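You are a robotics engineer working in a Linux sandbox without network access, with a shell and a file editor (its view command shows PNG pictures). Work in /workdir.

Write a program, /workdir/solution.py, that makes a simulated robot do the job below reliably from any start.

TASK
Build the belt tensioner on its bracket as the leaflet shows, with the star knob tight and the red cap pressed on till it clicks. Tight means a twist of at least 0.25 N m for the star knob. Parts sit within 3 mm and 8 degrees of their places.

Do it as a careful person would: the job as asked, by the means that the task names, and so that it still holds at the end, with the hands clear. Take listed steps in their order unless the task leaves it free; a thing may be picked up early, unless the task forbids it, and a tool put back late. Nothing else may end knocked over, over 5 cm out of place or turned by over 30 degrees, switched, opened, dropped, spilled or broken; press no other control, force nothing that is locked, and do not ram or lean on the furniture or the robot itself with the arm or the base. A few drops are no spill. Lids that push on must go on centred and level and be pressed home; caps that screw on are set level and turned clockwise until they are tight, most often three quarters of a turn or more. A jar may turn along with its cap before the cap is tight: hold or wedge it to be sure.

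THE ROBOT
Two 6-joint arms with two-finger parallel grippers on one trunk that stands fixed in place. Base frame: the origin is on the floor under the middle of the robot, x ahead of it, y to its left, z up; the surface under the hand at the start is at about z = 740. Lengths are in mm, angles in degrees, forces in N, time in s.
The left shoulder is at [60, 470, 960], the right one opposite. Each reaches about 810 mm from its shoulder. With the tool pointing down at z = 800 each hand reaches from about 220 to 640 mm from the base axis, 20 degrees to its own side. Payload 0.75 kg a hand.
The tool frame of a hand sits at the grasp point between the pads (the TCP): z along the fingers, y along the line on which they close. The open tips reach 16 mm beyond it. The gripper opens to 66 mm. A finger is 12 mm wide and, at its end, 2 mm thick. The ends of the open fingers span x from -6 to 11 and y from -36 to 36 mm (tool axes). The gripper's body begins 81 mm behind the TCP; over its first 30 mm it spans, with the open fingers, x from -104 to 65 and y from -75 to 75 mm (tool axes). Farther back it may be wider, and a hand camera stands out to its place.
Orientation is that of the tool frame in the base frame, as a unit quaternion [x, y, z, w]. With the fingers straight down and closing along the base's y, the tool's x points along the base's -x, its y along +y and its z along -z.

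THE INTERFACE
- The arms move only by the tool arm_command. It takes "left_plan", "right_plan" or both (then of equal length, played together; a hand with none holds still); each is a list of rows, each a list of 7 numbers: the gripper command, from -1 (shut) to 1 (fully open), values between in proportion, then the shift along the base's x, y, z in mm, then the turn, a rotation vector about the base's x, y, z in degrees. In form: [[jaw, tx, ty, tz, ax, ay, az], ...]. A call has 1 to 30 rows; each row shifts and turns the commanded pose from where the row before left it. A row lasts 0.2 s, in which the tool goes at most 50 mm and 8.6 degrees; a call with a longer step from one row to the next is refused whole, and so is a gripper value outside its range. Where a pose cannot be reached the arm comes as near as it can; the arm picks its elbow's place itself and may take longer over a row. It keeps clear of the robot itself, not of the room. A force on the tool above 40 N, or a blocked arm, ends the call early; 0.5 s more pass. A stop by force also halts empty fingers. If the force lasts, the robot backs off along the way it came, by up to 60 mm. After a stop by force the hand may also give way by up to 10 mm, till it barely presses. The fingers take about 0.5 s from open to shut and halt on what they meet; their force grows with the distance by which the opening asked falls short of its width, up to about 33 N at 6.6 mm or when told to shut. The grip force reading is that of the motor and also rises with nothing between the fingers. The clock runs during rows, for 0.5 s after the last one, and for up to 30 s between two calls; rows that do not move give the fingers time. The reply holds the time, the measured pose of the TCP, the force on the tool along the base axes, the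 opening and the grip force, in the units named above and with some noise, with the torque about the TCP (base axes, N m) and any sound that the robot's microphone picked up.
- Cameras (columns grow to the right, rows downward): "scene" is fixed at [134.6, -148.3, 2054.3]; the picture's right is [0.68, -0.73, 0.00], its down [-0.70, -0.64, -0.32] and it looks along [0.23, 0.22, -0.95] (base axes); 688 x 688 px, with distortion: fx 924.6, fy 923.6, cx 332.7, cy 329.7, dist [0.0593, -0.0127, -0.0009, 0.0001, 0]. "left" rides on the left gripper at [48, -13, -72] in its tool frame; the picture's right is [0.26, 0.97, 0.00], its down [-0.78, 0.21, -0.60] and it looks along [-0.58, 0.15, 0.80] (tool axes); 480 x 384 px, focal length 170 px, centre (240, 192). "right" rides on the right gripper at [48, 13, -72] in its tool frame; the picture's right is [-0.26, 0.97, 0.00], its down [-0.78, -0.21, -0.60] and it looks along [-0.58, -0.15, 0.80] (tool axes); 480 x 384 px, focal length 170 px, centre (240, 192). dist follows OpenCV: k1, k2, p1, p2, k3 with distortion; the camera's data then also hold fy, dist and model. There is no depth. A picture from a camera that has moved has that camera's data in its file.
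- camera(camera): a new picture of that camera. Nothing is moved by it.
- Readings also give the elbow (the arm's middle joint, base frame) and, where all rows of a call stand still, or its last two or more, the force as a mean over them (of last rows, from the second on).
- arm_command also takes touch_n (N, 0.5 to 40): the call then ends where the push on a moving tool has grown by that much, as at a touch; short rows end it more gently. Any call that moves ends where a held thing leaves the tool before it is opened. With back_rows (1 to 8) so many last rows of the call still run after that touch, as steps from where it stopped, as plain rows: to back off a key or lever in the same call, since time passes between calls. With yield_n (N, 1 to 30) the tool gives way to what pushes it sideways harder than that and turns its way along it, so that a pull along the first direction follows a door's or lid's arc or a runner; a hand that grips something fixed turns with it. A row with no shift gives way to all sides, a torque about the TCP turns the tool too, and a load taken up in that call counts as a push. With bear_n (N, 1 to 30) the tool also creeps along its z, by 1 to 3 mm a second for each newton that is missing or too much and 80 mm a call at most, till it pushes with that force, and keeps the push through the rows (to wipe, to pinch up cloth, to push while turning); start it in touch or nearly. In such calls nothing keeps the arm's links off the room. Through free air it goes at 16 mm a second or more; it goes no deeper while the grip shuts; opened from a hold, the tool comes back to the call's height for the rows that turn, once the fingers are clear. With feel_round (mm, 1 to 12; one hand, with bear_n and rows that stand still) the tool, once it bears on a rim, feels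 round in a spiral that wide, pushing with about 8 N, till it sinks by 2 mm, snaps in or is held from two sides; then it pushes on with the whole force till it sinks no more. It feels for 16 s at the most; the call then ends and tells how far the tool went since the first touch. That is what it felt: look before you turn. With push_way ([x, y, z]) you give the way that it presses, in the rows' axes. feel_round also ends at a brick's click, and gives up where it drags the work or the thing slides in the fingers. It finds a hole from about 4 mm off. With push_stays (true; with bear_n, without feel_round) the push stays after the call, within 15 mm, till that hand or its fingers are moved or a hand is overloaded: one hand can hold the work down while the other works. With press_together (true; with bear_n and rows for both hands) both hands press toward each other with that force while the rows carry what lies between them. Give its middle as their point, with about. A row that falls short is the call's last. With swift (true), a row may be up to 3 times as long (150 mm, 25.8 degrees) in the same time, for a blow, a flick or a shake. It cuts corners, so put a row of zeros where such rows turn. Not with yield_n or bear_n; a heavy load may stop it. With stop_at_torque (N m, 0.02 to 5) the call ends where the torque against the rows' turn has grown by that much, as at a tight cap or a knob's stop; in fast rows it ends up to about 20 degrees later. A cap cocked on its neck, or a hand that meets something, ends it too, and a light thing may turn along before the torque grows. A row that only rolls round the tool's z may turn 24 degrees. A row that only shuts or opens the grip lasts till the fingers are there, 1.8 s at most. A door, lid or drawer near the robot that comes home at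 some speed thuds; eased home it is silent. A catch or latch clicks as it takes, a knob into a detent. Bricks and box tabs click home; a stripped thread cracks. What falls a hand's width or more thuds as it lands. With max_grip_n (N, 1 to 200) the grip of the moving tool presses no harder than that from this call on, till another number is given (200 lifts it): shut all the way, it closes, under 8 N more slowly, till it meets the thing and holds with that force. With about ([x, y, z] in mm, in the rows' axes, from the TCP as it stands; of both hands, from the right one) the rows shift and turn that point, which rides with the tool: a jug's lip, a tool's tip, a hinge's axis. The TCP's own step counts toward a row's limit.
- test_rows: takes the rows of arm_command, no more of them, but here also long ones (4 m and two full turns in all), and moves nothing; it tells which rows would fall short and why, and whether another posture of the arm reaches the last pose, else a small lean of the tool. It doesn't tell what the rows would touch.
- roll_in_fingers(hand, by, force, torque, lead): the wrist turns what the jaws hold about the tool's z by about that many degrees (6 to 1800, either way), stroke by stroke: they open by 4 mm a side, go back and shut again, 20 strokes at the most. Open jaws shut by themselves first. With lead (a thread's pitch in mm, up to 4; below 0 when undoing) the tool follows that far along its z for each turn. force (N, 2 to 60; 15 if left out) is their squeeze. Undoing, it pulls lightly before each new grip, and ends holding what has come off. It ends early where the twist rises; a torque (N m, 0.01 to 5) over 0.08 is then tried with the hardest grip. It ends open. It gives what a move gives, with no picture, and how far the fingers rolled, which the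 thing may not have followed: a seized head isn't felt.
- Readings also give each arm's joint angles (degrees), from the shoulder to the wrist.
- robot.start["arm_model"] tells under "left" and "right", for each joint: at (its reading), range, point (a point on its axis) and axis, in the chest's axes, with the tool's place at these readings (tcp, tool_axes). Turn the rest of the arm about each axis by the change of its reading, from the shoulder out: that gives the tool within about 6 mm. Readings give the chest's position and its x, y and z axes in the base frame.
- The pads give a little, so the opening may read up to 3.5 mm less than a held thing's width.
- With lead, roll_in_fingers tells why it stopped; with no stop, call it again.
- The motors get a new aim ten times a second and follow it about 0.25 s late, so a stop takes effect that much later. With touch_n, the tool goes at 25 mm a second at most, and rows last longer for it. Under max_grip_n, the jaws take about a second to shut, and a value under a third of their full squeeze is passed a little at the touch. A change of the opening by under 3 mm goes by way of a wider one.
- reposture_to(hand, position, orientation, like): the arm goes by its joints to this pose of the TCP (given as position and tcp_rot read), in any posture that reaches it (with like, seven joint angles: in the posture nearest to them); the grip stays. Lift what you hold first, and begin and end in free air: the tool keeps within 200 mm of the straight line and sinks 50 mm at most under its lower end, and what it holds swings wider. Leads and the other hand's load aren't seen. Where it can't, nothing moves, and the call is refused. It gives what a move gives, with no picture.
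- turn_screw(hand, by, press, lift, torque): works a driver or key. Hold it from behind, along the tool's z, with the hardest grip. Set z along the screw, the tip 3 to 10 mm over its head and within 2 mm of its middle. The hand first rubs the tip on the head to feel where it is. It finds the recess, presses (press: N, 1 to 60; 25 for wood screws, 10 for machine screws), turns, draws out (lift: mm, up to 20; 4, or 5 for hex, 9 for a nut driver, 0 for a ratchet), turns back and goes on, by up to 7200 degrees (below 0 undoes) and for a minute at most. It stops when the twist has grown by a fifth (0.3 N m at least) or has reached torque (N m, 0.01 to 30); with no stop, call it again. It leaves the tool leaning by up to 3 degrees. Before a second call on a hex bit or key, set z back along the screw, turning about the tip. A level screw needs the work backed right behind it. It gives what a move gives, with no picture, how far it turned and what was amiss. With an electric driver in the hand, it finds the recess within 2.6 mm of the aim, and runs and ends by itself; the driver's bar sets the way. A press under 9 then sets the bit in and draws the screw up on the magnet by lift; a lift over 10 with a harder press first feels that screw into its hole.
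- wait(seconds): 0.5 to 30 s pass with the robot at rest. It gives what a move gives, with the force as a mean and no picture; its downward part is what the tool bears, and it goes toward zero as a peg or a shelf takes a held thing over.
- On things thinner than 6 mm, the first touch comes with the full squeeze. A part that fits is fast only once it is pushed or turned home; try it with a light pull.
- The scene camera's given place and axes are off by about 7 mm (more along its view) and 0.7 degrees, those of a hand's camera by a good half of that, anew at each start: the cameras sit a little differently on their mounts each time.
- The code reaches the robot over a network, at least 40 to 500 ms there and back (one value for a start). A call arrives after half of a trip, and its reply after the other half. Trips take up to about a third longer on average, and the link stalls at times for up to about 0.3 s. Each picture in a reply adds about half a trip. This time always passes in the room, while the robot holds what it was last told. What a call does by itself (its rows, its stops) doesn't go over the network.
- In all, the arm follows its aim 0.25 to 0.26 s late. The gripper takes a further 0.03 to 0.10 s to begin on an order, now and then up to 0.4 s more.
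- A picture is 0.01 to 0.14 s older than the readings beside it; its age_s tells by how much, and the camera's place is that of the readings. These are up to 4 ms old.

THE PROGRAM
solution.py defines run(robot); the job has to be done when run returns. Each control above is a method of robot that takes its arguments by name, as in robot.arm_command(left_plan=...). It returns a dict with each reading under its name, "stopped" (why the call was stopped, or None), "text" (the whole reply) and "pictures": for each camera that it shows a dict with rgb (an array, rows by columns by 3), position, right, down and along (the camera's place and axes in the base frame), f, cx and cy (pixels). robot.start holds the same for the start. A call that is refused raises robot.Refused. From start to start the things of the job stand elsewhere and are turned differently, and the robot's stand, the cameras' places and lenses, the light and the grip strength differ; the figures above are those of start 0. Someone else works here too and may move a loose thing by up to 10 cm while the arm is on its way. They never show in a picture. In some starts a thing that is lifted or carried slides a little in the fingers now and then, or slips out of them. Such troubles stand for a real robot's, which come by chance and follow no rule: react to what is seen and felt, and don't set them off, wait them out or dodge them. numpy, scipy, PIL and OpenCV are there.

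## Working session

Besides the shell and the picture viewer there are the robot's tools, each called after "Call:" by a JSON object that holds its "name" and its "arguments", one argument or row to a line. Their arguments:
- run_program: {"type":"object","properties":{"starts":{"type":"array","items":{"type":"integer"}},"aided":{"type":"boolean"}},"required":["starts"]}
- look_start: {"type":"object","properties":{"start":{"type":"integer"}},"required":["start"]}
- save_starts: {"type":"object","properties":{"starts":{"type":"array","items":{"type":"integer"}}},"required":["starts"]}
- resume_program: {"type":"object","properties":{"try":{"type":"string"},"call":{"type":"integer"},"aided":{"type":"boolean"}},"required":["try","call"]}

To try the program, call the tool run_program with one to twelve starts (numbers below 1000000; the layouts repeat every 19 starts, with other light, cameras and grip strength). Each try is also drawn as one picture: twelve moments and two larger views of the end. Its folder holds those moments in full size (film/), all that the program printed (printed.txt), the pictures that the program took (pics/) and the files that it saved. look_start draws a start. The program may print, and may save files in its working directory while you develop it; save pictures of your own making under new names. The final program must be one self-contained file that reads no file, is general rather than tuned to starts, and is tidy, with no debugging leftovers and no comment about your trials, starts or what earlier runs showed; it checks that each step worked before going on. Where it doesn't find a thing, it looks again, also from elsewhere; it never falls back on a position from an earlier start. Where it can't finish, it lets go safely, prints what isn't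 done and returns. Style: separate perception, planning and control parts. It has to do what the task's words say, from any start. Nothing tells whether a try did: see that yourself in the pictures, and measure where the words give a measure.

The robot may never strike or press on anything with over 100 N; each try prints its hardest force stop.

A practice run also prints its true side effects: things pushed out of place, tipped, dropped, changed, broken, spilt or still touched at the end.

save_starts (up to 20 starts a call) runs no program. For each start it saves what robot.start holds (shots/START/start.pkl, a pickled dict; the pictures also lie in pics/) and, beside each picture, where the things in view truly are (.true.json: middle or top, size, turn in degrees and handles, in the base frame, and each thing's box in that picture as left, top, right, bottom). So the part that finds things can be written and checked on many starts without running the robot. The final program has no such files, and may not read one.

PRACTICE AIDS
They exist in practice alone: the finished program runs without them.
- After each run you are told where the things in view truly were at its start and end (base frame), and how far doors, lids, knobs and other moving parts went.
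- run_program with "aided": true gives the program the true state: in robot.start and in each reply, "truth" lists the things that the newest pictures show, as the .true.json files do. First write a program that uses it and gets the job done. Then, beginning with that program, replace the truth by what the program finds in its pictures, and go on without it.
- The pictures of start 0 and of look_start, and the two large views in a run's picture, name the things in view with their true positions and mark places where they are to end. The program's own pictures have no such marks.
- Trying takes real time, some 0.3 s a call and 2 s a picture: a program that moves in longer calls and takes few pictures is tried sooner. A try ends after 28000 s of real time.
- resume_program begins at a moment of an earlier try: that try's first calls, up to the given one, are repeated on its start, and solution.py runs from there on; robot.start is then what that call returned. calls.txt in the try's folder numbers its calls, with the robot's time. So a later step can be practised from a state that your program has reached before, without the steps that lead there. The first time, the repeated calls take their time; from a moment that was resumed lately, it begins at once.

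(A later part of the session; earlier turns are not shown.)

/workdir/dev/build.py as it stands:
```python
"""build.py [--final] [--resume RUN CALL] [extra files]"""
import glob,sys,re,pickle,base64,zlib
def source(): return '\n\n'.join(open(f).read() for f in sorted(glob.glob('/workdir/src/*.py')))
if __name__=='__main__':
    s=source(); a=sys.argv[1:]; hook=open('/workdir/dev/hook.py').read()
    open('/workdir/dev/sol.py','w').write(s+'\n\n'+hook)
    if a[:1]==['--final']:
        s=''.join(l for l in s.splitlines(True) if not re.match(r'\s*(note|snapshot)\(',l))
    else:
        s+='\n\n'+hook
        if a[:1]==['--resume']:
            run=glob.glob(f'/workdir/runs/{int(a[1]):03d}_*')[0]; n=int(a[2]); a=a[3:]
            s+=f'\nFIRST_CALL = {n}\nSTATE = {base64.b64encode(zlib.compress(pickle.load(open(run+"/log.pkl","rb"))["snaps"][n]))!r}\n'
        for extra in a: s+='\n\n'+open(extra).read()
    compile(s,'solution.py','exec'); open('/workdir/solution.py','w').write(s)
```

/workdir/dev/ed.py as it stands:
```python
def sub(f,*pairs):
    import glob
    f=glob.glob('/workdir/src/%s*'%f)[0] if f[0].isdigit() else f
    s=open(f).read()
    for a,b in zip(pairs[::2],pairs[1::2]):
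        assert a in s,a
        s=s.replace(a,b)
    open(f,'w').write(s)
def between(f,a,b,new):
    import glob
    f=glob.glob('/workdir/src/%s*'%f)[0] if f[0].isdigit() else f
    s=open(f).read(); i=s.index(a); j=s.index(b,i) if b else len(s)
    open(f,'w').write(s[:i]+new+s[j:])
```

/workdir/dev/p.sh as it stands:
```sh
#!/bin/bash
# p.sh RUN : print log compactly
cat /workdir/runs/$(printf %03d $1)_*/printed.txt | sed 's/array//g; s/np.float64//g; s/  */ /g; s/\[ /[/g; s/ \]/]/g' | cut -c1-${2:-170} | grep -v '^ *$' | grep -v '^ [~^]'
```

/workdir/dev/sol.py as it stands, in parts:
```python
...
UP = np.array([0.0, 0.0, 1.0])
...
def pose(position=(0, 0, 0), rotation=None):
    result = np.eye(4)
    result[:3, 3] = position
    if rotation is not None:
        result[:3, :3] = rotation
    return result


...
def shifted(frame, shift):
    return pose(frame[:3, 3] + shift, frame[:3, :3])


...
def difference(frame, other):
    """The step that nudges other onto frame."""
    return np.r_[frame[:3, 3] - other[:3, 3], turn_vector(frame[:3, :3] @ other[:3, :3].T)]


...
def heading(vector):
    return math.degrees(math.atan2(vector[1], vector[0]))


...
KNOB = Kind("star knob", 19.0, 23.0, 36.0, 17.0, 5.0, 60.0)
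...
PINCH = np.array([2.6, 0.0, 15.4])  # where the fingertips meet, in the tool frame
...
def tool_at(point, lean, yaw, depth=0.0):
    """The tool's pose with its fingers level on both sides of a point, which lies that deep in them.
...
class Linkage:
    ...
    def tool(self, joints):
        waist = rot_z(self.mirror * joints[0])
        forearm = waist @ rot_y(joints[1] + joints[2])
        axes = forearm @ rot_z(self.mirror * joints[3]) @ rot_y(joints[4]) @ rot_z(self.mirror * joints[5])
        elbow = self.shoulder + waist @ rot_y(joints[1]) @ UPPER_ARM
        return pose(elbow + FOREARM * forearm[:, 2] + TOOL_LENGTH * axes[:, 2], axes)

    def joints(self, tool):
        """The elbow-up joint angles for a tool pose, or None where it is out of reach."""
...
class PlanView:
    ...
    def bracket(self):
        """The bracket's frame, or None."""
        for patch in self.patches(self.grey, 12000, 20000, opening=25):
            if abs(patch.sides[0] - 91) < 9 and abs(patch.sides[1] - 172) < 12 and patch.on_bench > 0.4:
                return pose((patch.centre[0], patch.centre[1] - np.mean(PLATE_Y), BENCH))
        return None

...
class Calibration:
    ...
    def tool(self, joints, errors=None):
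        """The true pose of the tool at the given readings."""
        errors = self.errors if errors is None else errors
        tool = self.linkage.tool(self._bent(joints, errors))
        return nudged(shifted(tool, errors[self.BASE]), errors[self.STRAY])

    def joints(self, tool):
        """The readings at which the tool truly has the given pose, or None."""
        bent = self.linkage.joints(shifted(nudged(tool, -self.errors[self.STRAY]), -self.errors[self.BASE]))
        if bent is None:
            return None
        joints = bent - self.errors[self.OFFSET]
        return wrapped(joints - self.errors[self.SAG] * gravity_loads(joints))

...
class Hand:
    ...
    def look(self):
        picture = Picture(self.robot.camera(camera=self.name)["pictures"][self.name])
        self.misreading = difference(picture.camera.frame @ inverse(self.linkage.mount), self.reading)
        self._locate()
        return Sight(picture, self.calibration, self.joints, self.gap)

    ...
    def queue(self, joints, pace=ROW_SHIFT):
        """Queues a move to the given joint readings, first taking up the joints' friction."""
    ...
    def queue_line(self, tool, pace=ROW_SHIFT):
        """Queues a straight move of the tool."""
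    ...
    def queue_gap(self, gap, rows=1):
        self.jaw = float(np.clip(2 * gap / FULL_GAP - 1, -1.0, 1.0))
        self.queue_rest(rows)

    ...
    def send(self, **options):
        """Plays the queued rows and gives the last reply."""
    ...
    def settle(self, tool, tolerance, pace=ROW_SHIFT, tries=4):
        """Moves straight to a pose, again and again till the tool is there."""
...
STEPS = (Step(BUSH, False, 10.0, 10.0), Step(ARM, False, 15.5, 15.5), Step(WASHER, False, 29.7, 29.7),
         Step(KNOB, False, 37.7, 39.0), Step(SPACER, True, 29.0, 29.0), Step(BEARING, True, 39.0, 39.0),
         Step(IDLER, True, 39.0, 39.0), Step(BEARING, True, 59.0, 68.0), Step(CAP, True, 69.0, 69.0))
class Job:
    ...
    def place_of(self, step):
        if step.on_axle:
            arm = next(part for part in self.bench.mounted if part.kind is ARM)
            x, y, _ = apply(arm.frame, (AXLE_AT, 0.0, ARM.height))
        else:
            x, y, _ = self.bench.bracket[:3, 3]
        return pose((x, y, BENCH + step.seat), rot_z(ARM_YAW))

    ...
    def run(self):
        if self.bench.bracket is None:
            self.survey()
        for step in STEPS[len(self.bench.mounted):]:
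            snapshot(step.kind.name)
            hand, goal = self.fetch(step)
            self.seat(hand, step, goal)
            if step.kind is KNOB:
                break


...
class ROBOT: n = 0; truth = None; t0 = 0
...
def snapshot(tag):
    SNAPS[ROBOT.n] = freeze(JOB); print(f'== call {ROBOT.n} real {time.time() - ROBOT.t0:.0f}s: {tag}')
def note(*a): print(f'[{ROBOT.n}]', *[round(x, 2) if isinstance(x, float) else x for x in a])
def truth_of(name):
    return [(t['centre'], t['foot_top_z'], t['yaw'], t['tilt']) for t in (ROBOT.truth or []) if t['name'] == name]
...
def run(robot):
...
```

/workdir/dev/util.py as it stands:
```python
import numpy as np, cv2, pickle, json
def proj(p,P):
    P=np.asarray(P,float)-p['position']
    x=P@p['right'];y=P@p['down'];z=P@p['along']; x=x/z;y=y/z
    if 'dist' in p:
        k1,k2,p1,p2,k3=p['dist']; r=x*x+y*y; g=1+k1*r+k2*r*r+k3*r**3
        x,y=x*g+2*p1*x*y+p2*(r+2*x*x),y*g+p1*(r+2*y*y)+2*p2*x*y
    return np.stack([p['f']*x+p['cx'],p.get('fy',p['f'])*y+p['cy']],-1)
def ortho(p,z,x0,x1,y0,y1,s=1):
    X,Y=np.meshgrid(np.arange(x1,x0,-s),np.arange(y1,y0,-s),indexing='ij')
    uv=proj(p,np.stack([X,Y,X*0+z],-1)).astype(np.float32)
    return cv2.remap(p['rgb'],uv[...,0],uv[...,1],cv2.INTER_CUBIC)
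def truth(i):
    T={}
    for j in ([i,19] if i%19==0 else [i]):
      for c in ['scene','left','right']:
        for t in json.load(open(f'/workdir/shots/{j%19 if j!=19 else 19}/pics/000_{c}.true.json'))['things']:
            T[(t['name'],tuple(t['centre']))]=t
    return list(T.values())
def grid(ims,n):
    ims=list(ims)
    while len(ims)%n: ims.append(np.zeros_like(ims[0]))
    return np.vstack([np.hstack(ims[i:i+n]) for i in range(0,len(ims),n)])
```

```bash
cd /workdir && dev/p.sh 15
```

```text
[144] [([520.0, 95.0, 795.0], [783.0, 806.0], -115.0, 0)]
-90 [32.16 66.58 28.3 20.75 87.5 -103.61] 4.456648348049843 0.0
-60 [32.68 53.51 54.24 21.03 65.12 -79.21] 0.0 0.0
-30 [35.09 47.14 66.73 15.23 50.04 -47.09] 0.0 0.0
0 [38.81 45.02 70.85 0.94 43.97 -5.73] 0.0 0.0
30 [42.53 47.11 66.79 -13.41 49.95 35.68] 0.0 0.0
60 [44.96 53.44 54.38 -19.27 64.97 67.87] 0.0 0.0
90 [45.49 66.4 28.66 -19.01 87.25 92.32] 4.184358547742643 0.0
[146] True 76 76
== call 150 real 16s: at knob
[151] shut tool [-0.17 -0.75 -0.05 -0.04 -0.11 -0.19] gap 35.8 F [0.6, 0.2, 0.2] M [-0.08, -0.07, -0.01] 281.3
20
[152] turned tool [0.37 -0.88 -0.46 0.44 -0.71 0.07] gap 35.8 F [-7.3, 4.8, -0.4] M [0.06, -0.29, 0.07] 286.2
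[153] [([520.0, 95.0, 794.0], [783.0, 806.0], 125.0, 0)]
[154] back tool [-0.49 0.26 0.84 0.07 0.03 -0.01] gap 47.7 F [-7.7, 6.8, 1.4] M [-0.14, -0.05, 0.0] 292.0
== call 154 real 27s: stroke
[155] shut tool [-0.49 0.07 1.14 0.09 0.04 -0.12] gap 35.3 F [-5.7, 7.9, 0.9] M [-0.12, -0.08, -0.06] 293.5
20
[156] turned tool [-0.57 -0.36 0.63 0.62 -0.31 0.85] gap 35.3 F [-9.3, 4.9, 1.4] M [-0.2, -0.14, 0.03] 299.5
[157] [([520.0, 95.0, 794.0], [782.0, 805.0], 5.0, 0)]
[158] back tool [-0.24 0.27 0.1 0.08 -0.09 -0.11] gap 48.5 F [-7.4, 8.7, 1.2] M [-0.13, -0.04, -0.04] 305.5
== call 158 real 40s: stroke
[159] shut tool [-0.16 -0.12 0.4 0.04 0.02 0.01] gap 35.3 F [-9.4, 8.6, 1.9] M [-0.28, -0.16, -0.08] 307.5
20
[160] turned tool [-0.05 -0.24 -0.21 0.62 -0.32 0.47] gap 35.3 F [-10.0, 7.6, 1.9] M [-0.14, -0.18, 0.1] 312.4
[161] [([520.0, 95.0, 793.0], [782.0, 805.0], -114.0, 0)]
[162] back tool [0.44 0.3 0.02 -0.21 0.31 -0.19] gap 48.1 F [-6.8, 8.1, 0.2] M [-0.13, -0.01, -0.06] 318.4
== call 162 real 53s: stroke
[163] shut tool [0.88 0.62 0.14 -0.09 0.07 -0.05] gap 35.8 F [2.1, -1.9, 4.7] M [-0.02, 0.24, 0.02] 319.8
20
[164] turned tool [-0.57 -1.24 -0.26 0.38 -0.45 1.22] gap 35.8 F [-6.9, 3.0, 0.9] M [-0.13, 0.02, 0.07] 324.7
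[165] [([520.0, 95.0, 793.0], [781.0, 805.0], 127.0, 0)]
[166] back tool [-0.41 -0.39 -1.09 0.1 -0.06 -0.06] gap 47.8 F [-6.3, 7.1, 1.3] M [-0.06, 0.0, -0.01] 330.7
== call 166 real 65s: stroke
== call 166 real 65s: end
```

```bash
cd /workdir && cat > dev/x3.py <<'EOF'
def experiment(job):
    hand=job.hands[0]
    axis=job.bench.bracket[:3,3].copy()
    def tr():
        hand.look(); note(truth_of('star knob'))
    inward=heading(hand.linkage.shoulder-axis)
    z=781.5+17
    def T(a,dz=0): return tool_at(np.r_[axis[:2],z+dz],-20,inward+a,5)
    def show(tag,a):
        L=ROBOT.last
        note(tag, 'tool', difference(hand.tool@pose(PINCH-5*UP),T(a)@pose(PINCH-5*UP)), 'gap',hand.gap,'F',L['left_force'],'M',L['left_moment'],L['time_s'])
    for k in range(14):
        z-=0.4
        if k:
            hand.queue_gap(48,1)
            for a in np.linspace(-60,60,17)[1:]: hand.queue(hand.calibration.joints(T(a)))
            hand.send()
            snapshot('stroke')
        hand.queue_gap(0,1)
        for a in np.linspace(60,-60,17)[1:]: hand.queue(hand.calibration.joints(T(a)))
        r=hand.send(stop_at_torque=0.4); show('turned',-60)
        tr()
        if r['stopped']: print(r['text']); break
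EOF
python3 dev/build.py --resume 15 166 dev/x3.py
```

```text
(no output)
```

Call:
{"name": "resume_program", "arguments": {
  "try": "015_start10",
  "call": 166,
  "aided": true
}}

```text
start 10: the program ran to its end; ended at 495 s after 41 calls; force stops 0; side effects: tn knob is still touched; picture: runs/016_start10/film.png
truly, at the start (base frame, mm): flanged bush middle [637.0, 107.0, 750.0], turned 45.0 degrees; tensioner arm middle [576.0, 263.0, 771.0], turned -52.0 degrees; clamp washer middle [376.0, 118.0, 744.0], turned 156.0 degrees; axle spacer middle [444.0, -13.0, 745.0], turned -83.0 degrees; sealed bearing middle [349.0, -54.0, 745.0], turned -8.0 degrees; flanged idler middle [597.0, -97.0, 755.0], turned 65.0 degrees; sealed bearing middle [446.0, -105.0, 745.0], turned -38.0 degrees; star knob middle [469.0, 398.0, 752.0], turned -66.0 degrees; retaining cap middle [433.0, 41.0, 747.0], turned 54.0 degrees
truly, at the end (base frame, mm): tensioner arm middle [519.0, 51.0, 787.0], turned -91.0 degrees; clamp washer middle [520.0, 95.0, 774.0], turned 143.0 degrees; axle spacer middle [444.0, -13.0, 745.0], turned -83.0 degrees; sealed bearing middle [349.0, -54.0, 745.0], turned -8.0 degrees; flanged idler middle [597.0, -97.0, 755.0], turned 65.0 degrees; sealed bearing middle [446.0, -105.0, 745.0], turned -38.0 degrees; star knob middle [520.0, 95.0, 789.0], turned 109.0 degrees; retaining cap middle [433.0, 41.0, 747.0], turned 54.0 degrees; leaflet middle [828.0, -81.0, 873.0], turned -96.0 degrees
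```

```bash
cd /workdir && dev/p.sh 16 250
```

```text
[167] turned tool [-0.1 0.37 0.3 0.55 -0.45 0.8] gap 35.3 F [-8.3, 5.6, 2.2] M [-0.12, -0.1, 0.02] 336.2
[168] [([520.0, 95.0, 793.0], [781.0, 804.0], 7.0, 0)]
== call 169 real 9s: stroke
[170] turned tool [0.15 0.2 -0.79 0.78 -0.23 0.52] gap 35.3 F [-10.2, 7.2, 2.2] M [0.02, -0.3, 0.11] 347.6
[171] [([520.0, 95.0, 792.0], [781.0, 804.0], -114.0, 0)]
== call 172 real 18s: stroke
[173] turned tool [-0.57 -0.35 -1.28 0.75 -0.45 0.59] gap 35.7 F [-6.7, 4.8, 0.5] M [-0.1, -0.21, 0.04] 359.1
[174] [([520.0, 95.0, 792.0], [780.0, 803.0], 126.0, 0)]
== call 175 real 27s: stroke
[176] turned tool [-0.29 -1.04 -1.77 0.76 -0.38 0.69] gap 35.4 F [-9.7, 6.7, 2.3] M [-0.18, -0.25, 0.02] 370.3
[177] [([520.0, 95.0, 791.0], [780.0, 803.0], 5.0, 0)]
== call 178 real 38s: stroke
[179] turned tool [-0.05 -0.5 -2.02 0.87 -0.33 -0.09] gap 35.5 F [-10.5, 6.5, 1.3] M [0.03, -0.46, 0.11] 382.6
[180] [([520.0, 95.0, 791.0], [779.0, 803.0], -115.0, 0)]
== call 181 real 50s: stroke
[182] turned tool [-0.16 -1.28 -2.38 1.01 -0.39 0.37] gap 35.9 F [-10.5, 6.5, 2.0] M [0.0, -0.45, 0.08] 394.4
[183] [([520.0, 95.0, 791.0], [779.0, 802.0], 123.0, 0)]
== call 184 real 61s: stroke
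[185] turned tool [-0.07 -0.3 -1.08 1.04 -0.13 0.38] gap 35.3 F [-10.7, 7.2, 2.8] M [-0.13, -0.36, 0.04] 407.4
[186] [([520.0, 95.0, 790.0], [778.0, 802.0], 3.0, 0)]
== call 187 real 75s: stroke
[188] turned tool [-0.08 -0.92 -3.07 0.97 -0.38 0.27] gap 35.7 F [-11.0, 6.3, 2.2] M [-0.09, -0.46, 0.08] 420.4
[189] [([520.0, 95.0, 790.0], [778.0, 801.0], -118.0, 0)]
== call 190 real 88s: stroke
[191] turned tool [-0.27 -1.43 -3.24 1.21 0.87 3.15] gap 35.9 F [-10.3, 5.4, 1.8] M [0.0, -0.15, 0.46] 432.1
[192] [([520.0, 95.0, 789.0], [778.0, 801.0], 127.0, 0)]
== call 193 real 100s: stroke
[194] turned tool [-0.16 -1.72 -3.98 0.71 0.91 3.29] gap 35.4 F [-9.3, 6.3, 2.0] M [-0.03, -0.22, 0.53] 445.6
[195] [([520.0, 95.0, 789.0], [778.0, 801.0], 118.0, 0)]
== call 196 real 117s: stroke
[197] turned tool [-0.43 -0.3 -3.82 0.86 0.53 2.5] gap 35.6 F [-9.3, 4.5, 1.4] M [0.02, -0.17, 0.4] 458.5
[198] [([520.0, 95.0, 789.0], [778.0, 801.0], 115.0, 0)]
== call 199 real 134s: stroke
[200] turned tool [-0.12 -1.3 -4.77 0.88 0.72 2.27] gap 35.3 F [-10.5, 5.4, 2.1] M [0.05, -0.08, 0.27] 469.7
[201] [([520.0, 95.0, 789.0], [778.0, 801.0], 113.0, 0)]
== call 202 real 151s: stroke
[203] turned tool [-0.25 -2.43 -4.25 1.05 0.43 1.71] gap 35.5 F [-10.0, 5.5, 2.0] M [0.0, -0.19, 0.3] 481.6
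[204] [([520.0, 95.0, 789.0], [778.0, 801.0], 111.0, 0)]
== call 205 real 171s: stroke
[206] turned tool [-0.2 -2.39 -3.98 0.84 0.43 2.25] gap 35.2 F [-10.0, 4.4, 1.0] M [0.0, -0.19, 0.34] 493.8
[207] [([520.0, 95.0, 789.0], [778.0, 801.0], 109.0, 0)]
== call 207 real 185s: end
```

```bash
cd /workdir && cat > dev/x3.py <<'EOF'
def experiment(job):
    hand=job.hands[0]
    axis=job.bench.bracket[:3,3].copy()
    def tr():
        hand.look(); note(truth_of('star knob'))
    inward=heading(hand.linkage.shoulder-axis)
    z=777.8+17
    def T(a,dz=0): return tool_at(np.r_[axis[:2],z+dz],-20,inward+a,5)
    def show(tag,a):
        L=ROBOT.last
        note(tag, 'tool', difference(hand.tool@pose(PINCH-5*UP),T(a)@pose(PINCH-5*UP)), 'gap',hand.gap,'F',L['left_force'],'M',L['left_moment'],L['time_s'])
    a0=60
    for dz in (0,-6,4,-10):
      for tq in (0.25,0.33):
        z=777.8+17+dz
        hand.queue_gap(48,1)
        for a in np.linspace(a0,40,8)[1:]: hand.queue(hand.calibration.joints(T(a)))
        hand.send(); hand.settle(T(40),1.0,tries=2); show(('open',dz,tq),40)
        hand.queue_gap(0,1)
        for a in np.linspace(40,-5,12)[1:]: hand.queue(hand.calibration.joints(T(a)))
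        r=hand.send(stop_at_torque=tq); show('turned',40)
        a0=40+difference(hand.tool,T(40))[5]
      tr()
EOF
python3 dev/build.py --resume 16 205 dev/x3.py
```

```text
(no output)
```

Call:
{"name": "resume_program", "arguments": {
  "try": "016_start10",
  "call": 205,
  "aided": true
}}

```text
start 10: the program ran to its end; ended at 561 s after 33 calls; force stops 0; side effects: tn knob is still touched; picture: runs/017_start10/film.png
truly, at the start (base frame, mm): flanged bush middle [637.0, 107.0, 750.0], turned 45.0 degrees; tensioner arm middle [576.0, 263.0, 771.0], turned -52.0 degrees; clamp washer middle [376.0, 118.0, 744.0], turned 156.0 degrees; axle spacer middle [444.0, -13.0, 745.0], turned -83.0 degrees; sealed bearing middle [349.0, -54.0, 745.0], turned -8.0 degrees; flanged idler middle [597.0, -97.0, 755.0], turned 65.0 degrees; sealed bearing middle [446.0, -105.0, 745.0], turned -38.0 degrees; star knob middle [469.0, 398.0, 752.0], turned -66.0 degrees; retaining cap middle [433.0, 41.0, 747.0], turned 54.0 degrees
truly, at the end (base frame, mm): flanged bush middle [520.0, 95.0, 760.0], turned 30.0 degrees; tensioner arm middle [519.0, 51.0, 787.0], turned -91.0 degrees; clamp washer middle [520.0, 95.0, 774.0], turned 141.0 degrees; axle spacer middle [444.0, -13.0, 745.0], turned -83.0 degrees; sealed bearing middle [349.0, -54.0, 745.0], turned -8.0 degrees; flanged idler middle [597.0, -97.0, 755.0], turned 65.0 degrees; sealed bearing middle [446.0, -105.0, 745.0], turned -38.0 degrees; star knob middle [520.0, 95.0, 789.0], turned 97.0 degrees; retaining cap middle [433.0, 41.0, 747.0], turned 54.0 degrees; leaflet middle [828.0, -81.0, 873.0], turned -96.0 degrees
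```

```bash
cd /workdir && dev/p.sh 17 250
```

```text
[207] ('open', 0, 0.25) tool [-0.51 -0.12 0.72 -0.25 0.11 -0.26] gap 48.3 F [8.4, -8.1, -3.0] M [0.15, 0.06, 0.0] 491.5
 ! 208 arm_command {'stopped': 'stopped in row 5 (left hand): the torque grew by the amount asked; the commanded pose is now the measured one', 'stopped in row 5 (left hand)': 'the torque grew by the amount asked; the commanded pose is now the measur
[208] turned tool [-0.56 0.25 0.47 -0.63 0.17 -2.67] gap 35.2 F [-3.0, 2.4, -0.2] M [-0.16, -0.07, -0.25] 493.4
[211] ('open', 0, 0.33) tool [-1.77 -0.09 -0.76 -0.05 -0.02 -0.11] gap 47.3 F [9.4, -8.5, -4.0] M [0.14, 0.01, 0.04] 498.8
[212] turned tool [-1.77 1.19 -0.51 -0.53 -0.73 -41.52] gap 34.9 F [2.8, -3.4, -0.1] M [0.0, -0.23, 0.52] 504.7
[213] [([520.0, 95.0, 789.0], [778.0, 801.0], 110.0, 0)]
[215] ('open', -6, 0.25) tool [0.31 -0.35 0.63 0.05 0.08 -0.06] gap 48.2 F [-7.0, 6.0, 1.5] M [-0.08, -0.09, -0.06] 509.1
[216] turned tool [-0.5 -0.19 0.27 -0.48 -0.67 -42.1] gap 35.3 F [3.5, -4.4, -3.0] M [0.1, -0.07, 0.45] 514.6
[218] ('open', -6, 0.33) tool [0.51 0.05 -0.27 0.05 0.08 -0.06] gap 48.3 F [-7.5, 6.4, 1.0] M [-0.12, -0.09, -0.03] 518.7
[219] turned tool [0.12 -0.85 -0.63 -0.19 -0.7 -42.42] gap 35.3 F [1.3, -1.6, -3.6] M [-0.03, -0.2, 0.4] 523.4
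[220] [([520.0, 95.0, 789.0], [778.0, 801.0], 107.0, 0)]
[223] ('open', 4, 0.25) tool [-1.71 0.4 -2.49 0.03 0.02 -0.07] gap 48.2 F [8.8, -8.6, -3.3] M [0.04, 0.14, 0.08] 529.5
 ! 224 arm_command {'stopped': 'stopped in row 4 (left hand): the torque grew by the amount asked; the commanded pose is now the measured one', 'stopped in row 4 (left hand)': 'the torque grew by the amount asked; the commanded pose is now the measur
[224] turned tool [-1.83 -0.07 -2.23 -0.7 -0.05 -0.56] gap 35.1 F [-1.5, 1.9, -1.3] M [-0.31, -0.04, -0.15] 531.3
[227] ('open', 4, 0.33) tool [-1.23 -1.66 -0.81 -0.28 0.04 -0.24] gap 48.2 F [8.9, -8.3, -3.1] M [0.14, 0.07, 0.04] 537.9
 ! 228 arm_command {'stopped': 'stopped in row 5 (left hand): the torque grew by the amount asked; the commanded pose is now the measured one', 'stopped in row 5 (left hand)': 'the torque grew by the amount asked; the commanded pose is now the measur
[228] turned tool [-2.81 0.15 -0.54 -0.42 -0.15 -2.15] gap 35.3 F [-4.5, 5.2, 0.0] M [-0.28, -0.06, -0.25] 539.8
[229] [([520.0, 95.0, 789.0], [778.0, 801.0], 107.0, 0)]
[232] ('open', -10, 0.25) tool [-1.14 0.84 -1.79 0.24 0.04 -0.51] gap 48.1 F [3.9, -3.5, -3.3] M [-0.01, -0.07, -0.01] 546.9
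 ! 233 arm_command {'stopped': 'stopped in row 7 (left hand): the torque grew by the amount asked; the commanded pose is now the measured one', 'stopped in row 7 (left hand)': 'the torque grew by the amount asked; the commanded pose is now the measur
[233] turned tool [-0.62 -0.48 -2.3 -1.13 -0.95 -12.16] gap 33.5 F [-1.8, 3.7, 0.3] M [-0.45, 0.08, -0.29] 549.8
[236] ('open', -10, 0.33) tool [-0.6 -0.81 0.41 -0.06 -0.2 -0.21] gap 47.8 F [8.7, -8.2, -2.2] M [0.03, 0.16, 0.09] 555.2
 ! 237 arm_command {'stopped': 'stopped in row 11 (left hand): the torque grew by the amount asked; the commanded pose is now the measured one', 'stopped in row 11 (left hand)': 'the torque grew by the amount asked; the commanded pose is now the meas
[237] turned tool [-2.03 0.72 0.47 0.32 -2.1 -30.] gap 35.2 F [-3.0, 2.5, -0.1] M [-0.18, -0.06, -0.11] 560.0
[238] [([520.0, 95.0, 789.0], [778.0, 801.0], 97.0, 0)]
== call 238 real 124s: end
```

```bash
cd /workdir && cat > dev/x3.py <<'EOF'
def experiment(job):
    hand=job.hands[0]
    axis=job.bench.bracket[:3,3].copy()
    def tr():
        hand.look(); note(truth_of('star knob'),truth_of('clamp washer'))
    inward=heading(hand.linkage.shoulder-axis)
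    z=777.8+17
    def T(a,dz=0): return tool_at(np.r_[axis[:2],z+dz],-20,inward+a,5)
    def show(tag,a):
        L=ROBOT.last
        note(tag, 'tool', difference(hand.tool@pose(PINCH-5*UP),T(a)@pose(PINCH-5*UP)), 'gap',hand.gap,L['left_gripper_force'],'M',L['left_moment'])
    a0=60
    for h in (19,15,11,8,5):
        z=777.8+h
        hand.queue_gap(48,1)
        for a in np.linspace(a0,50,12)[1:]: hand.queue(hand.calibration.joints(T(a)))
        hand.send(); hand.settle(T(40),1.0,tries=1); show(('open',h),40)
        hand.queue_gap(0,1)
        for a0 in (20,5,-10,-25):
            hand.queue_line(T(a0)); hand.send(); show('turned',a0)
        tr()
EOF
python3 dev/build.py --resume 16 193 dev/x3.py
```

```text
(no output)
```

Call:
{"name": "resume_program", "arguments": {
  "try": "016_start10",
  "call": 193,
  "aided": true
}}

```text
start 10: the program ran to its end; ended at 503 s after 35 calls; force stops 0; side effects: tn washer is still touched; tn knob is still touched; picture: runs/018_start10/film.png
truly, at the start (base frame, mm): flanged bush middle [637.0, 107.0, 750.0], turned 45.0 degrees; tensioner arm middle [576.0, 263.0, 771.0], turned -52.0 degrees; clamp washer middle [376.0, 118.0, 744.0], turned 156.0 degrees; axle spacer middle [444.0, -13.0, 745.0], turned -83.0 degrees; sealed bearing middle [349.0, -54.0, 745.0], turned -8.0 degrees; flanged idler middle [597.0, -97.0, 755.0], turned 65.0 degrees; sealed bearing middle [446.0, -105.0, 745.0], turned -38.0 degrees; star knob middle [469.0, 398.0, 752.0], turned -66.0 degrees; retaining cap middle [433.0, 41.0, 747.0], turned 54.0 degrees
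truly, at the end (base frame, mm): tensioner arm middle [519.0, 51.0, 788.0], turned -91.0 degrees; clamp washer middle [520.0, 95.0, 774.0], turned 142.0 degrees; axle spacer middle [444.0, -13.0, 745.0], turned -83.0 degrees; sealed bearing middle [349.0, -54.0, 745.0], turned -8.0 degrees; flanged idler middle [597.0, -97.0, 755.0], turned 65.0 degrees; sealed bearing middle [446.0, -105.0, 745.0], turned -38.0 degrees; star knob middle [520.0, 95.0, 789.0], turned 31.0 degrees; retaining cap middle [433.0, 41.0, 747.0], turned 54.0 degrees; leaflet middle [828.0, -81.0, 873.0], turned -96.0 degrees
```

```bash
cd /workdir && dev/p.sh 18 250
```

```text
[195] ('open', 19) tool [0.64 -0.16 0.94 0.04 0.01 0.] gap 47.9 0.1 M [0.16, 0.05, 0.03]
[196] turned tool [-0.61 -0.11 0.89 -0.74 0.27 2.32] gap 36.1 33.2 M [0.15, 0.07, 0.39]
[197] turned tool [-0.02 -0.33 0.72 -0.04 0.15 1.4] gap 35.3 32.5 M [0.13, 0.06, 0.59]
[198] turned tool [0.55 -0.63 0.63 -0.13 -0.54 -0.93] gap 35.3 32.6 M [-0.05, 0.03, 0.38]
[199] turned tool [-0.8 1.34 0.69 0.17 -0.12 -0.3] gap 35.7 33.3 M [-0.03, -0.14, 0.42]
[200] [([520.0, 95.0, 789.0], [778.0, 801.0], 116.0, 0)] [([521.0, 95.0, 774.0], [770.0, 778.0], 147.0, 0)]
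[202] ('open', 15) tool [-1.03 -1.55 -1.58 0.21 -0.06 0.01] gap 47.5 0.1 M [0.17, 0.06, 0.01]
[203] turned tool [-0.18 -0.41 -2.23 -0.71 0.23 3.03] gap 35.6 33.1 M [0.14, 0.03, 0.48]
[204] turned tool [-1.66 0.63 -2.23 0.46 0.26 -0.24] gap 35.3 33.4 M [0.17, 0.08, 0.42]
[205] turned tool [-1.78 1.03 -1.7 0.68 -0.2 -1.33] gap 35.7 33.7 M [-0.14, -0.1, 0.22]
[206] turned tool [-0.59 -0.15 -1.05 0.17 0.57 0.88] gap 35.9 33.0 M [0.01, -0.15, 0.45]
[207] [([520.0, 95.0, 789.0], [778.0, 801.0], 114.0, 0)] [([520.0, 95.0, 774.0], [770.0, 778.0], 146.0, 0)]
[209] ('open', 11) tool [-1.1 -0.68 -2.33 -0. 0.14 -0.08] gap 47.7 0.1 M [0.12, 0.07, 0.0]
[210] turned tool [-2.55 0.65 -2.29 -1.13 0.99 3.7] gap 35.5 32.5 M [0.31, 0.03, 0.72]
[211] turned tool [-6.66 3.89 -3.15 1.11 0.82 0.15] gap 34.6 33.0 M [0.34, 0.08, 0.74]
[212] turned tool [-2.44 2.94 -3.33 1.25 -0.17 -2.74] gap 35.4 33.2 M [-0.02, -0.04, 0.14]
[213] turned tool [-0.05 -0.45 -3.35 0.8 -0.4 -0.61] gap 35.2 33.3 M [0.01, -0.11, 0.07]
[214] [([520.0, 95.0, 789.0], [778.0, 801.0], 105.0, 0)] [([520.0, 95.0, 774.0], [770.0, 778.0], 145.0, 0)]
[216] ('open', 8) tool [-1.93 -4. -2.19 0.19 0.01 -0.24] gap 48.1 0.0 M [0.11, 0.05, 0.05]
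[217] turned tool [-1.2 0.29 -3.04 -0.37 0.32 2.24] gap 34.0 30.3 M [0.45, 0.08, 0.44]
[218] turned tool [0.1 -0.58 -3.54 -0.48 0.47 1.64] gap 33.8 30.4 M [-0.17, -0.04, 0.54]
[219] turned tool [-1.49 0.61 -3.38 0.77 -0.01 -0.06] gap 33.8 30.0 M [-0.39, 0.13, 0.34]
[220] turned tool [-1.78 2.29 -3.24 0.2 0.41 0.56] gap 34.1 30.5 M [0.17, -0.3, 0.87]
[221] [([520.0, 95.0, 789.0], [778.0, 801.0], 59.0, 0)] [([520.0, 95.0, 774.0], [770.0, 778.0], 143.0, 0)]
[223] ('open', 5) tool [-0.32 -1.02 -1.3 0.04 0.08 0.01] gap 47.9 0.0 M [0.06, 0.04, 0.03]
[224] turned tool [2.14 -0.99 -1.83 -0.93 0.32 3.49] gap 33.3 32.8 M [0.37, 0.06, 0.67]
[225] turned tool [0. -0.47 -1.73 -0.2 -0.07 -0.22] gap 33.7 32.7 M [0.29, 0.0, 0.57]
[226] turned tool [-1.33 0.47 -1.47 0.16 -0.3 0.3] gap 33.9 32.9 M [-0.07, 0.08, 0.31]
[227] turned tool [-1.58 1.62 -1.74 0.23 0.57 0.38] gap 33.9 33.2 M [0.17, -0.44, 0.75]
[228] [([520.0, 95.0, 789.0], [777.0, 801.0], 31.0, 0)] [([520.0, 95.0, 774.0], [769.0, 778.0], 142.0, 0)]
== call 228 real 135s: end
```

```bash
cd /workdir && cat > dev/x3.py <<'EOF'
def experiment(job):
    hand=job.hands[0]
    axis=job.bench.bracket[:3,3].copy()
    def tr():
        hand.look(); return truth_of('star knob')[0][1:3],[t[2] for t in truth_of('clamp washer')]
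    inward=heading(hand.linkage.shoulder-axis)
    z=777.8+7
    def T(a,dz=0,lean=-3): return tool_at(np.r_[axis[:2],z+dz],lean,inward+a,5)
    def show(tag,a):
        L=ROBOT.last
        note(tag, 'tool', difference(hand.tool@pose(PINCH-5*UP),T(a)@pose(PINCH-5*UP)), 'gap',hand.gap,'M',L['left_moment'],tr())
    hand.queue_line(T(60,15,-20)); hand.queue_line(T(0,15,-20)); hand.queue_line(T(0,15)); hand.queue_line(T(100,15)); hand.send()
    hand.settle(T(100),1.0,pace=5); print(hand.joints); show('open',100)
    hand.queue_gap(0,1); hand.queue(hand.joints); hand.pressing=True
    for a0 in [50,20]+list(range(6,-100,-8)):
        hand.queue_line(T(a0)); hand.send(); show(a0,a0)
EOF
python3 dev/build.py --resume 16 190 dev/x3.py
```

```text
(no output)
```

Call:
{"name": "resume_program", "arguments": {
  "try": "016_start10",
  "call": 190,
  "aided": true
}}

```text
start 10: the program ran to its end; ended at 476 s after 39 calls; force stops 0; side effects: tn washer is still touched; tn knob is still touched; picture: runs/019_start10/film.png
truly, at the start (base frame, mm): flanged bush middle [637.0, 107.0, 750.0], turned 45.0 degrees; tensioner arm middle [576.0, 263.0, 771.0], turned -52.0 degrees; clamp washer middle [376.0, 118.0, 744.0], turned 156.0 degrees; axle spacer middle [444.0, -13.0, 745.0], turned -83.0 degrees; sealed bearing middle [349.0, -54.0, 745.0], turned -8.0 degrees; flanged idler middle [597.0, -97.0, 755.0], turned 65.0 degrees; sealed bearing middle [446.0, -105.0, 745.0], turned -38.0 degrees; star knob middle [469.0, 398.0, 752.0], turned -66.0 degrees; retaining cap middle [433.0, 41.0, 747.0], turned 54.0 degrees
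truly, at the end (base frame, mm): tensioner arm middle [519.0, 51.0, 788.0], turned -91.0 degrees; clamp washer middle [520.0, 95.0, 774.0], turned 115.0 degrees; axle spacer middle [444.0, -13.0, 745.0], turned -83.0 degrees; sealed bearing middle [349.0, -54.0, 745.0], turned -8.0 degrees; flanged idler middle [597.0, -97.0, 755.0], turned 65.0 degrees; sealed bearing middle [446.0, -105.0, 745.0], turned -38.0 degrees; star knob middle [520.0, 95.0, 789.0], turned 62.0 degrees; retaining cap middle [433.0, 41.0, 747.0], turned 54.0 degrees; leaflet middle [828.0, -81.0, 873.0], turned -96.0 degrees
```

```bash
cd /workdir && dev/p.sh 19 250
```

```text
[39.61 65.04 32.6 -2.24 82.94 95.62]
[197] open tool [-1.02 1.17 -3.31 0.22 0.12 0.13] gap 48.5 M [-0.13, -0.06, 0.03] (([778.0, 801.0], -118.0), [150.0])
[199] 50 tool [0.62 -0.27 -2.26 -0.16 -0.13 0.99] gap 33.6 M [0.38, 0.06, 0.12] (([778.0, 801.0], -167.0), [121.0])
[201] 20 tool [-0.15 -0.76 -2.59 -0.34 -0.12 1.86] gap 33.5 M [0.1, 0.1, 0.19] (([778.0, 801.0], 164.0), [121.0])
[203] 6 tool [0.46 -0.96 -3.2 -0.41 -0.28 1.75] gap 33.5 M [-0.14, -0.17, 0.24] (([778.0, 801.0], 150.0), [121.0])
[205] -2 tool [-0.17 -0.72 -2.83 -0.25 -0.2 2.27] gap 33.6 M [0.04, 0.15, 0.34] (([778.0, 801.0], 142.0), [121.0])
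[207] -10 tool [-0.17 -0.51 -2.44 -0.18 -0.1 2.12] gap 33.6 M [-0.14, 0.04, 0.35] (([778.0, 801.0], 134.0), [120.0])
[209] -18 tool [-0.23 -0.64 -2.93 -0.11 -0.32 2.59] gap 33.5 M [-0.42, 0.15, 0.34] (([778.0, 801.0], 127.0), [120.0])
[211] -26 tool [-0.11 -0.8 -2.74 -0.04 -0.33 2.08] gap 33.6 M [-0.05, -0.24, 0.37] (([778.0, 801.0], 119.0), [119.0])
[213] -34 tool [-0.26 -0.53 -2.77 0.12 -0. 3.02] gap 33.5 M [0.0, -0.46, 0.53] (([778.0, 801.0], 112.0), [119.0])
[215] -42 tool [-0.31 -0.17 -3.07 0.29 0.03 3.42] gap 33.5 M [-0.28, 0.1, 0.45] (([778.0, 801.0], 106.0), [118.0])
[217] -50 tool [-0.58 -0.27 -3.16 0.15 0.03 2.47] gap 33.5 M [-0.06, 0.11, 0.43] (([778.0, 801.0], 97.0), [118.0])
[219] -58 tool [-0.19 0.34 -2.98 0.29 0.01 2.94] gap 33.5 M [-0.08, 0.11, 0.45] (([778.0, 801.0], 91.0), [117.0])
[221] -66 tool [-0.17 0.53 -3.12 0.26 -0.04 2.37] gap 33.9 M [-0.23, -0.59, 0.41] (([778.0, 801.0], 84.0), [117.0])
[223] -74 tool [0.13 0.84 -3.21 0.53 0.18 3.55] gap 33.2 M [-0.19, -0.33, 0.55] (([778.0, 801.0], 79.0), [116.0])
[225] -82 tool [1.07 2.69 -3.06 0.63 -0.12 3.55] gap 33.2 M [0.08, 0.14, 0.55] (([778.0, 801.0], 77.0), [116.0])
[227] -90 tool [1.71 2.29 -3.17 0.55 -0.18 3.9] gap 33.2 M [0.01, -0.01, 0.64] (([778.0, 801.0], 70.0), [115.0])
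[229] -98 tool [1.76 2.12 -2.98 0.25 -0.4 4.73] gap 33.2 M [0.12, 0.08, 0.65] (([777.0, 801.0], 62.0), [115.0])
== call 229 real 157s: end
```

```bash
cd /workdir && sed -i 's/z=777.8+7/z=777.8+15/; s/for a0 in \[50,20\]+list(range(6,-100,-8))/for a0 in [85,70]+list(range(60,-70,-8))/' dev/x3.py && python3 dev/build.py --resume 16 190 dev/x3.py && python3 dev/show.py 19 197 229 r16 168 r13 121 124 128 raw=1 z=3 half=75 n=3
```

```text
(no output)
```

Call:
{"name": "resume_program", "arguments": {
  "try": "016_start10",
  "call": 190,
  "aided": true
}}

```text
start 10: the program ran to its end; ended at 478 s after 45 calls; force stops 0; side effects: tn knob is still touched; picture: runs/020_start10/film.png
truly, at the start (base frame, mm): flanged bush middle [637.0, 107.0, 750.0], turned 45.0 degrees; tensioner arm middle [576.0, 263.0, 771.0], turned -52.0 degrees; clamp washer middle [376.0, 118.0, 744.0], turned 156.0 degrees; axle spacer middle [444.0, -13.0, 745.0], turned -83.0 degrees; sealed bearing middle [349.0, -54.0, 745.0], turned -8.0 degrees; flanged idler middle [597.0, -97.0, 755.0], turned 65.0 degrees; sealed bearing middle [446.0, -105.0, 745.0], turned -38.0 degrees; star knob middle [469.0, 398.0, 752.0], turned -66.0 degrees; retaining cap middle [433.0, 41.0, 747.0], turned 54.0 degrees
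truly, at the end (base frame, mm): tensioner arm middle [519.0, 51.0, 787.0], turned -91.0 degrees; clamp washer middle [520.0, 95.0, 774.0], turned 144.0 degrees; axle spacer middle [444.0, -13.0, 745.0], turned -83.0 degrees; sealed bearing middle [349.0, -54.0, 745.0], turned -8.0 degrees; flanged idler middle [597.0, -97.0, 755.0], turned 65.0 degrees; sealed bearing middle [446.0, -105.0, 745.0], turned -38.0 degrees; star knob middle [520.0, 95.0, 789.0], turned 121.0 degrees; retaining cap middle [433.0, 41.0, 747.0], turned 54.0 degrees; leaflet middle [828.0, -81.0, 873.0], turned -96.0 degrees
```

```bash
cd /workdir && dev/p.sh 20 250
```

```text
[39.47 64.66 31.84 -1.93 83.96 95.25]
[197] open tool [-0.25 1.02 -3.41 -0.09 0.22 -0.01] gap 48.5 M [0.05, -0.05, -0.01] (([778.0, 801.0], -118.0), [150.0])
[199] 85 tool [0.51 -0.08 -3.13 -0.16 0.25 0.64] gap 35.9 M [0.21, 0.38, 0.09] (([778.0, 801.0], -133.0), [150.0])
[201] 70 tool [0.52 0.19 -2.7 -0.07 -0.38 0.07] gap 35.9 M [0.38, 0.24, 0.11] (([778.0, 801.0], -148.0), [150.0])
[203] 60 tool [0.49 -0.45 -3.19 -0.09 -0.01 0.66] gap 35.9 M [-0.02, 0.0, 0.1] (([778.0, 801.0], -157.0), [149.0])
[205] 52 tool [0.61 -0.52 -2.66 -0.16 -0.01 0.79] gap 35.9 M [-0.13, -0.03, 0.14] (([778.0, 801.0], -165.0), [149.0])
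[207] 44 tool [0.61 -0.32 -2.94 -0.07 -0.05 1.27] gap 35.9 M [0.03, -0.05, 0.19] (([778.0, 801.0], -173.0), [149.0])
[209] 36 tool [0.64 -0.39 -3.26 -0.24 -0.09 0.89] gap 35.9 M [0.39, 0.03, 0.21] (([778.0, 801.0], 179.0), [149.0])
[211] 28 tool [0.54 -0.81 -3.03 -0.43 -0.38 1.77] gap 35.9 M [0.09, 0.06, 0.27] (([778.0, 801.0], 172.0), [149.0])
[213] 20 tool [-0.05 -0.43 -2.61 -0.33 0.06 1.5] gap 35.8 M [0.1, 0.15, 0.31] (([778.0, 801.0], 166.0), [149.0])
[215] 12 tool [-0.82 -0.07 -2.84 -0.19 0.18 1.44] gap 35.4 M [-0.09, -0.14, 0.16] (([778.0, 801.0], 161.0), [148.0])
[217] 4 tool [-2.01 0.84 -2.73 0.2 0.43 1.9] gap 35.2 M [-0.16, -0.13, 0.33] (([778.0, 801.0], 159.0), [148.0])
[219] -4 tool [-1.99 0.96 -2.6 0.26 0.41 2.45] gap 35.2 M [0.01, 0.04, 0.38] (([778.0, 801.0], 151.0), [148.0])
[221] -12 tool [-1.82 0.99 -2.79 0.33 0.06 2.61] gap 35.2 M [-0.13, -0.15, 0.41] (([778.0, 801.0], 144.0), [147.0])
[223] -20 tool [-1.61 1.45 -2.74 0.25 0.34 3.01] gap 35.2 M [-0.13, -0.07, 0.49] (([778.0, 801.0], 138.0), [147.0])
[225] -28 tool [-1.35 1.91 -2.65 0.54 0.44 3.53] gap 35.2 M [-0.05, -0.26, 0.52] (([778.0, 801.0], 131.0), [146.0])
[227] -36 tool [-0.93 1.56 -2.94 0.57 0.31 3.61] gap 35.3 M [0.17, 0.19, 0.56] (([778.0, 801.0], 125.0), [145.0])
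[229] -44 tool [-0.53 2.48 -2.69 0.76 0.45 2.12] gap 35.3 M [-0.06, -0.16, 0.33] (([778.0, 801.0], 124.0), [145.0])
[231] -52 tool [-0.28 2.72 -2.63 0.73 0.31 2.15] gap 35.3 M [0.02, -0.17, 0.36] (([778.0, 801.0], 123.0), [145.0])
[233] -60 tool [0.09 2.5 -2.57 0.44 0.18 4.1] gap 35.3 M [0.14, 0.06, 0.63] (([778.0, 801.0], 122.0), [144.0])
[235] -68 tool [0.67 5.06 -2.63 0.96 0.41 3.16] gap 35.6 M [0.16, 0.05, 0.42] (([778.0, 801.0], 121.0), [144.0])
== call 235 real 142s: end
```

View /workdir/view/a.png

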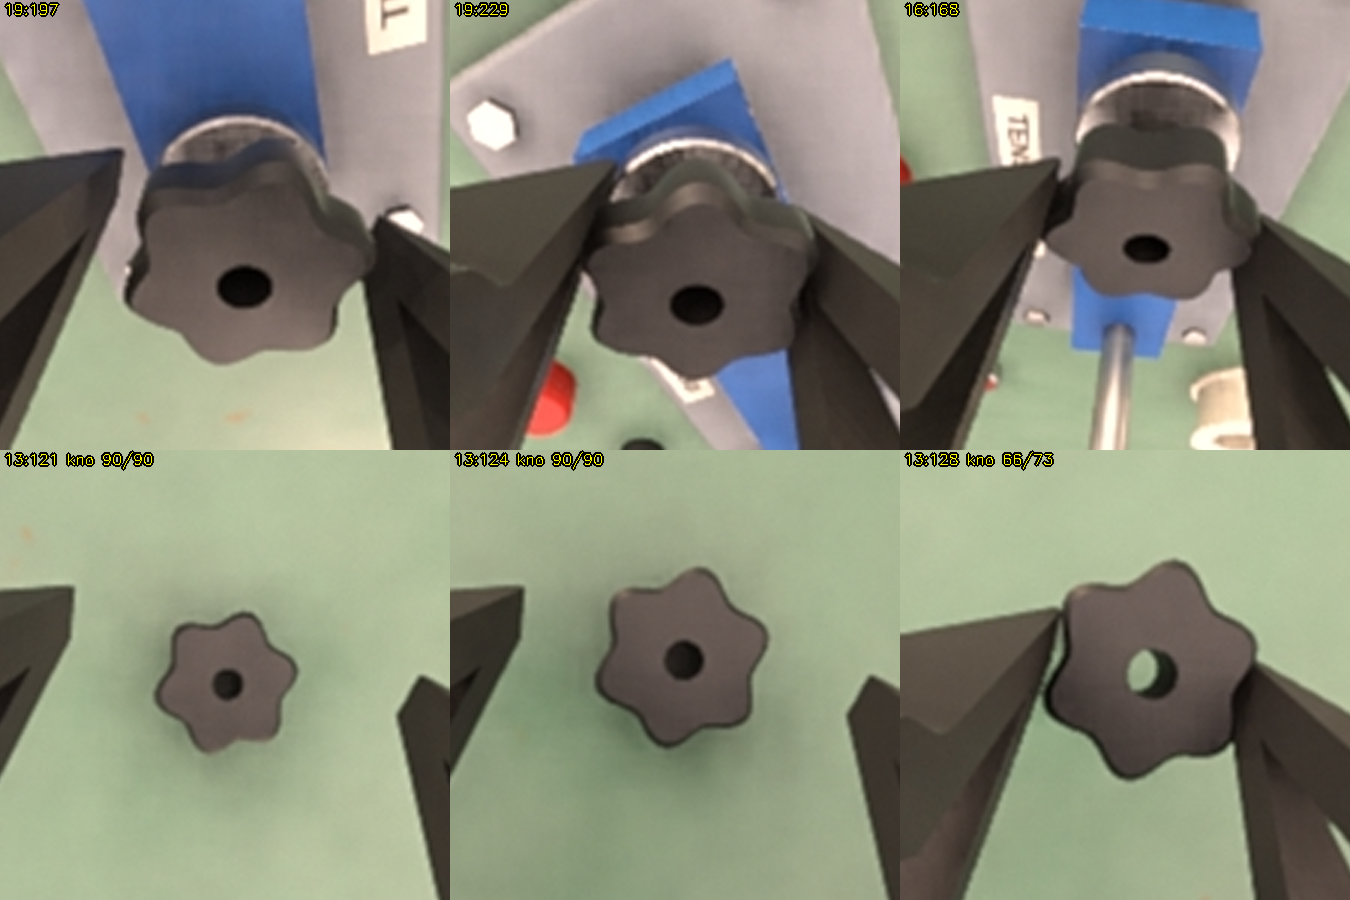

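```bash
cd /workdir && python3 - <<'EOF'
import sys; sys.path.insert(0,'dev')
from ed import *
sub('80',"""            if step.kind is KNOB:
                break
""","")
EOF
cat > dev/x3.py <<'EOF'
def experiment(job):
    hand=job.hands[0]
    hand.queue_line(shifted(hand.tool,50*UP),15); hand.send()
    job.bench.mounted[3].frame=job.place_of(STEPS[3])
    job.bench.mounted[1].frame=job.place_of(STEPS[1])
    job.run()
EOF
python3 dev/build.py --resume 16 205 dev/x3.py
```

```text
(no output)
```

Call:
{"name": "resume_program", "arguments": {
  "try": "016_start10",
  "call": 205,
  "aided": true
}}

```text
start 10: the program ran to its end; ended at 510 s after 11 calls; force stops 0; side effects: tn spacer is still touched; picture: runs/021_start10/film.png
truly, at the start (base frame, mm): flanged bush middle [637.0, 107.0, 750.0], turned 45.0 degrees; tensioner arm middle [576.0, 263.0, 771.0], turned -52.0 degrees; clamp washer middle [376.0, 118.0, 744.0], turned 156.0 degrees; axle spacer middle [444.0, -13.0, 745.0], turned -83.0 degrees; sealed bearing middle [349.0, -54.0, 745.0], turned -8.0 degrees; flanged idler middle [597.0, -97.0, 755.0], turned 65.0 degrees; sealed bearing middle [446.0, -105.0, 745.0], turned -38.0 degrees; star knob middle [469.0, 398.0, 752.0], turned -66.0 degrees; retaining cap middle [433.0, 41.0, 747.0], turned 54.0 degrees
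truly, at the end (base frame, mm): tensioner arm middle [520.0, 51.0, 787.0], turned -91.0 degrees; clamp washer middle [520.0, 95.0, 774.0], turned 144.0 degrees; axle spacer middle [522.0, 5.0, 848.0], turned -99.0 degrees; sealed bearing middle [349.0, -54.0, 745.0], turned -8.0 degrees; flanged idler middle [597.0, -97.0, 755.0], turned 65.0 degrees; sealed bearing middle [446.0, -105.0, 745.0], turned -38.0 degrees; star knob middle [520.0, 95.0, 789.0], turned 111.0 degrees; retaining cap middle [433.0, 41.0, 747.0], turned 54.0 degrees; leaflet middle [828.0, -81.0, 873.0], turned -96.0 degrees
```

```bash
cd /workdir && dev/p.sh 21 200
```

```text
== call 206 real 3s: axle spacer
[206] plan axle spacer left 27 324 [521.88 3.12 769.] 0.24
[208] locate axle spacer 64 64 (([445.43, -14.7 , 739.79]), ([-0.89, -1.38, -0.21, -0.05, 0. , 0.])) [([444.0, -13.0, 745.0], [740.0, 750.0], -83.0, 0)]
[208] plan axle spacer left 27 312 [521.88 3.12 769.] 0.26
[210] locate axle spacer 63 64 (([445.57, -14.25, 739.53]), ([0.14, 0.45, -0.26, -0.08, -0.01, 0.])) [([444.0, -13.0, 745.0], [740.0, 750.0], -83.0, 0)]
[211] at grip [-0.1 -1.2 0.17 0.02 0.16 0.18]
[212] closed 17.5 33.3 [1.97 -2.82 0.45 -0.67 -0.15 0.]
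[214] hold 25 41 [1.93 -3.28 -0.85 -0.88 0.36 0.] [0.09 0.22 1.11 1.46 1.26 0.01]
[216] bracket True 97 97 [0.18 0.19 0.11 0.03 -0.01 -0.]
[216] hold 23 42 None [0.11 0.23 1.11 1.48 1.37 0.01]
Traceback (most recent call last):
 File "solution.py", line 1432, in run
 globals().get('experiment', Job.run)(JOB)
 File "solution.py", line 1448, in experiment
 job.run()
 File "solution.py", line 1383, in run
 self.seat(hand, step, goal)
 File "solution.py", line 1318, in seat
 self.take_aim(hand, step)
 File "solution.py", line 1286, in take_aim
 self.check_hold(hand, sight)
 File "solution.py", line 1222, in check_hold
 raise Trouble(f"the {hand.held.kind.name} is not in the fingers")
<run_path>.Trouble: the axle spacer is not in the fingers
== call 216 real 37s: end
```

```bash
cd /workdir && python3 dev/show.py 21 208 210 214 216 z=5 half=42 n=4 && cp view/a.png view/b.png && python3 dev/show.py 21 208 210 214 216 z=5 half=42 n=4 raw=1 && python3 -c "
import cv2,numpy as np
a=cv2.imread('view/a.png');b=cv2.imread('view/b.png');a=(255*(a/255.)**.7).astype('uint8');cv2.imwrite('view/a.png',np.vstack([b,a]))"
```

```text
(no output)
```

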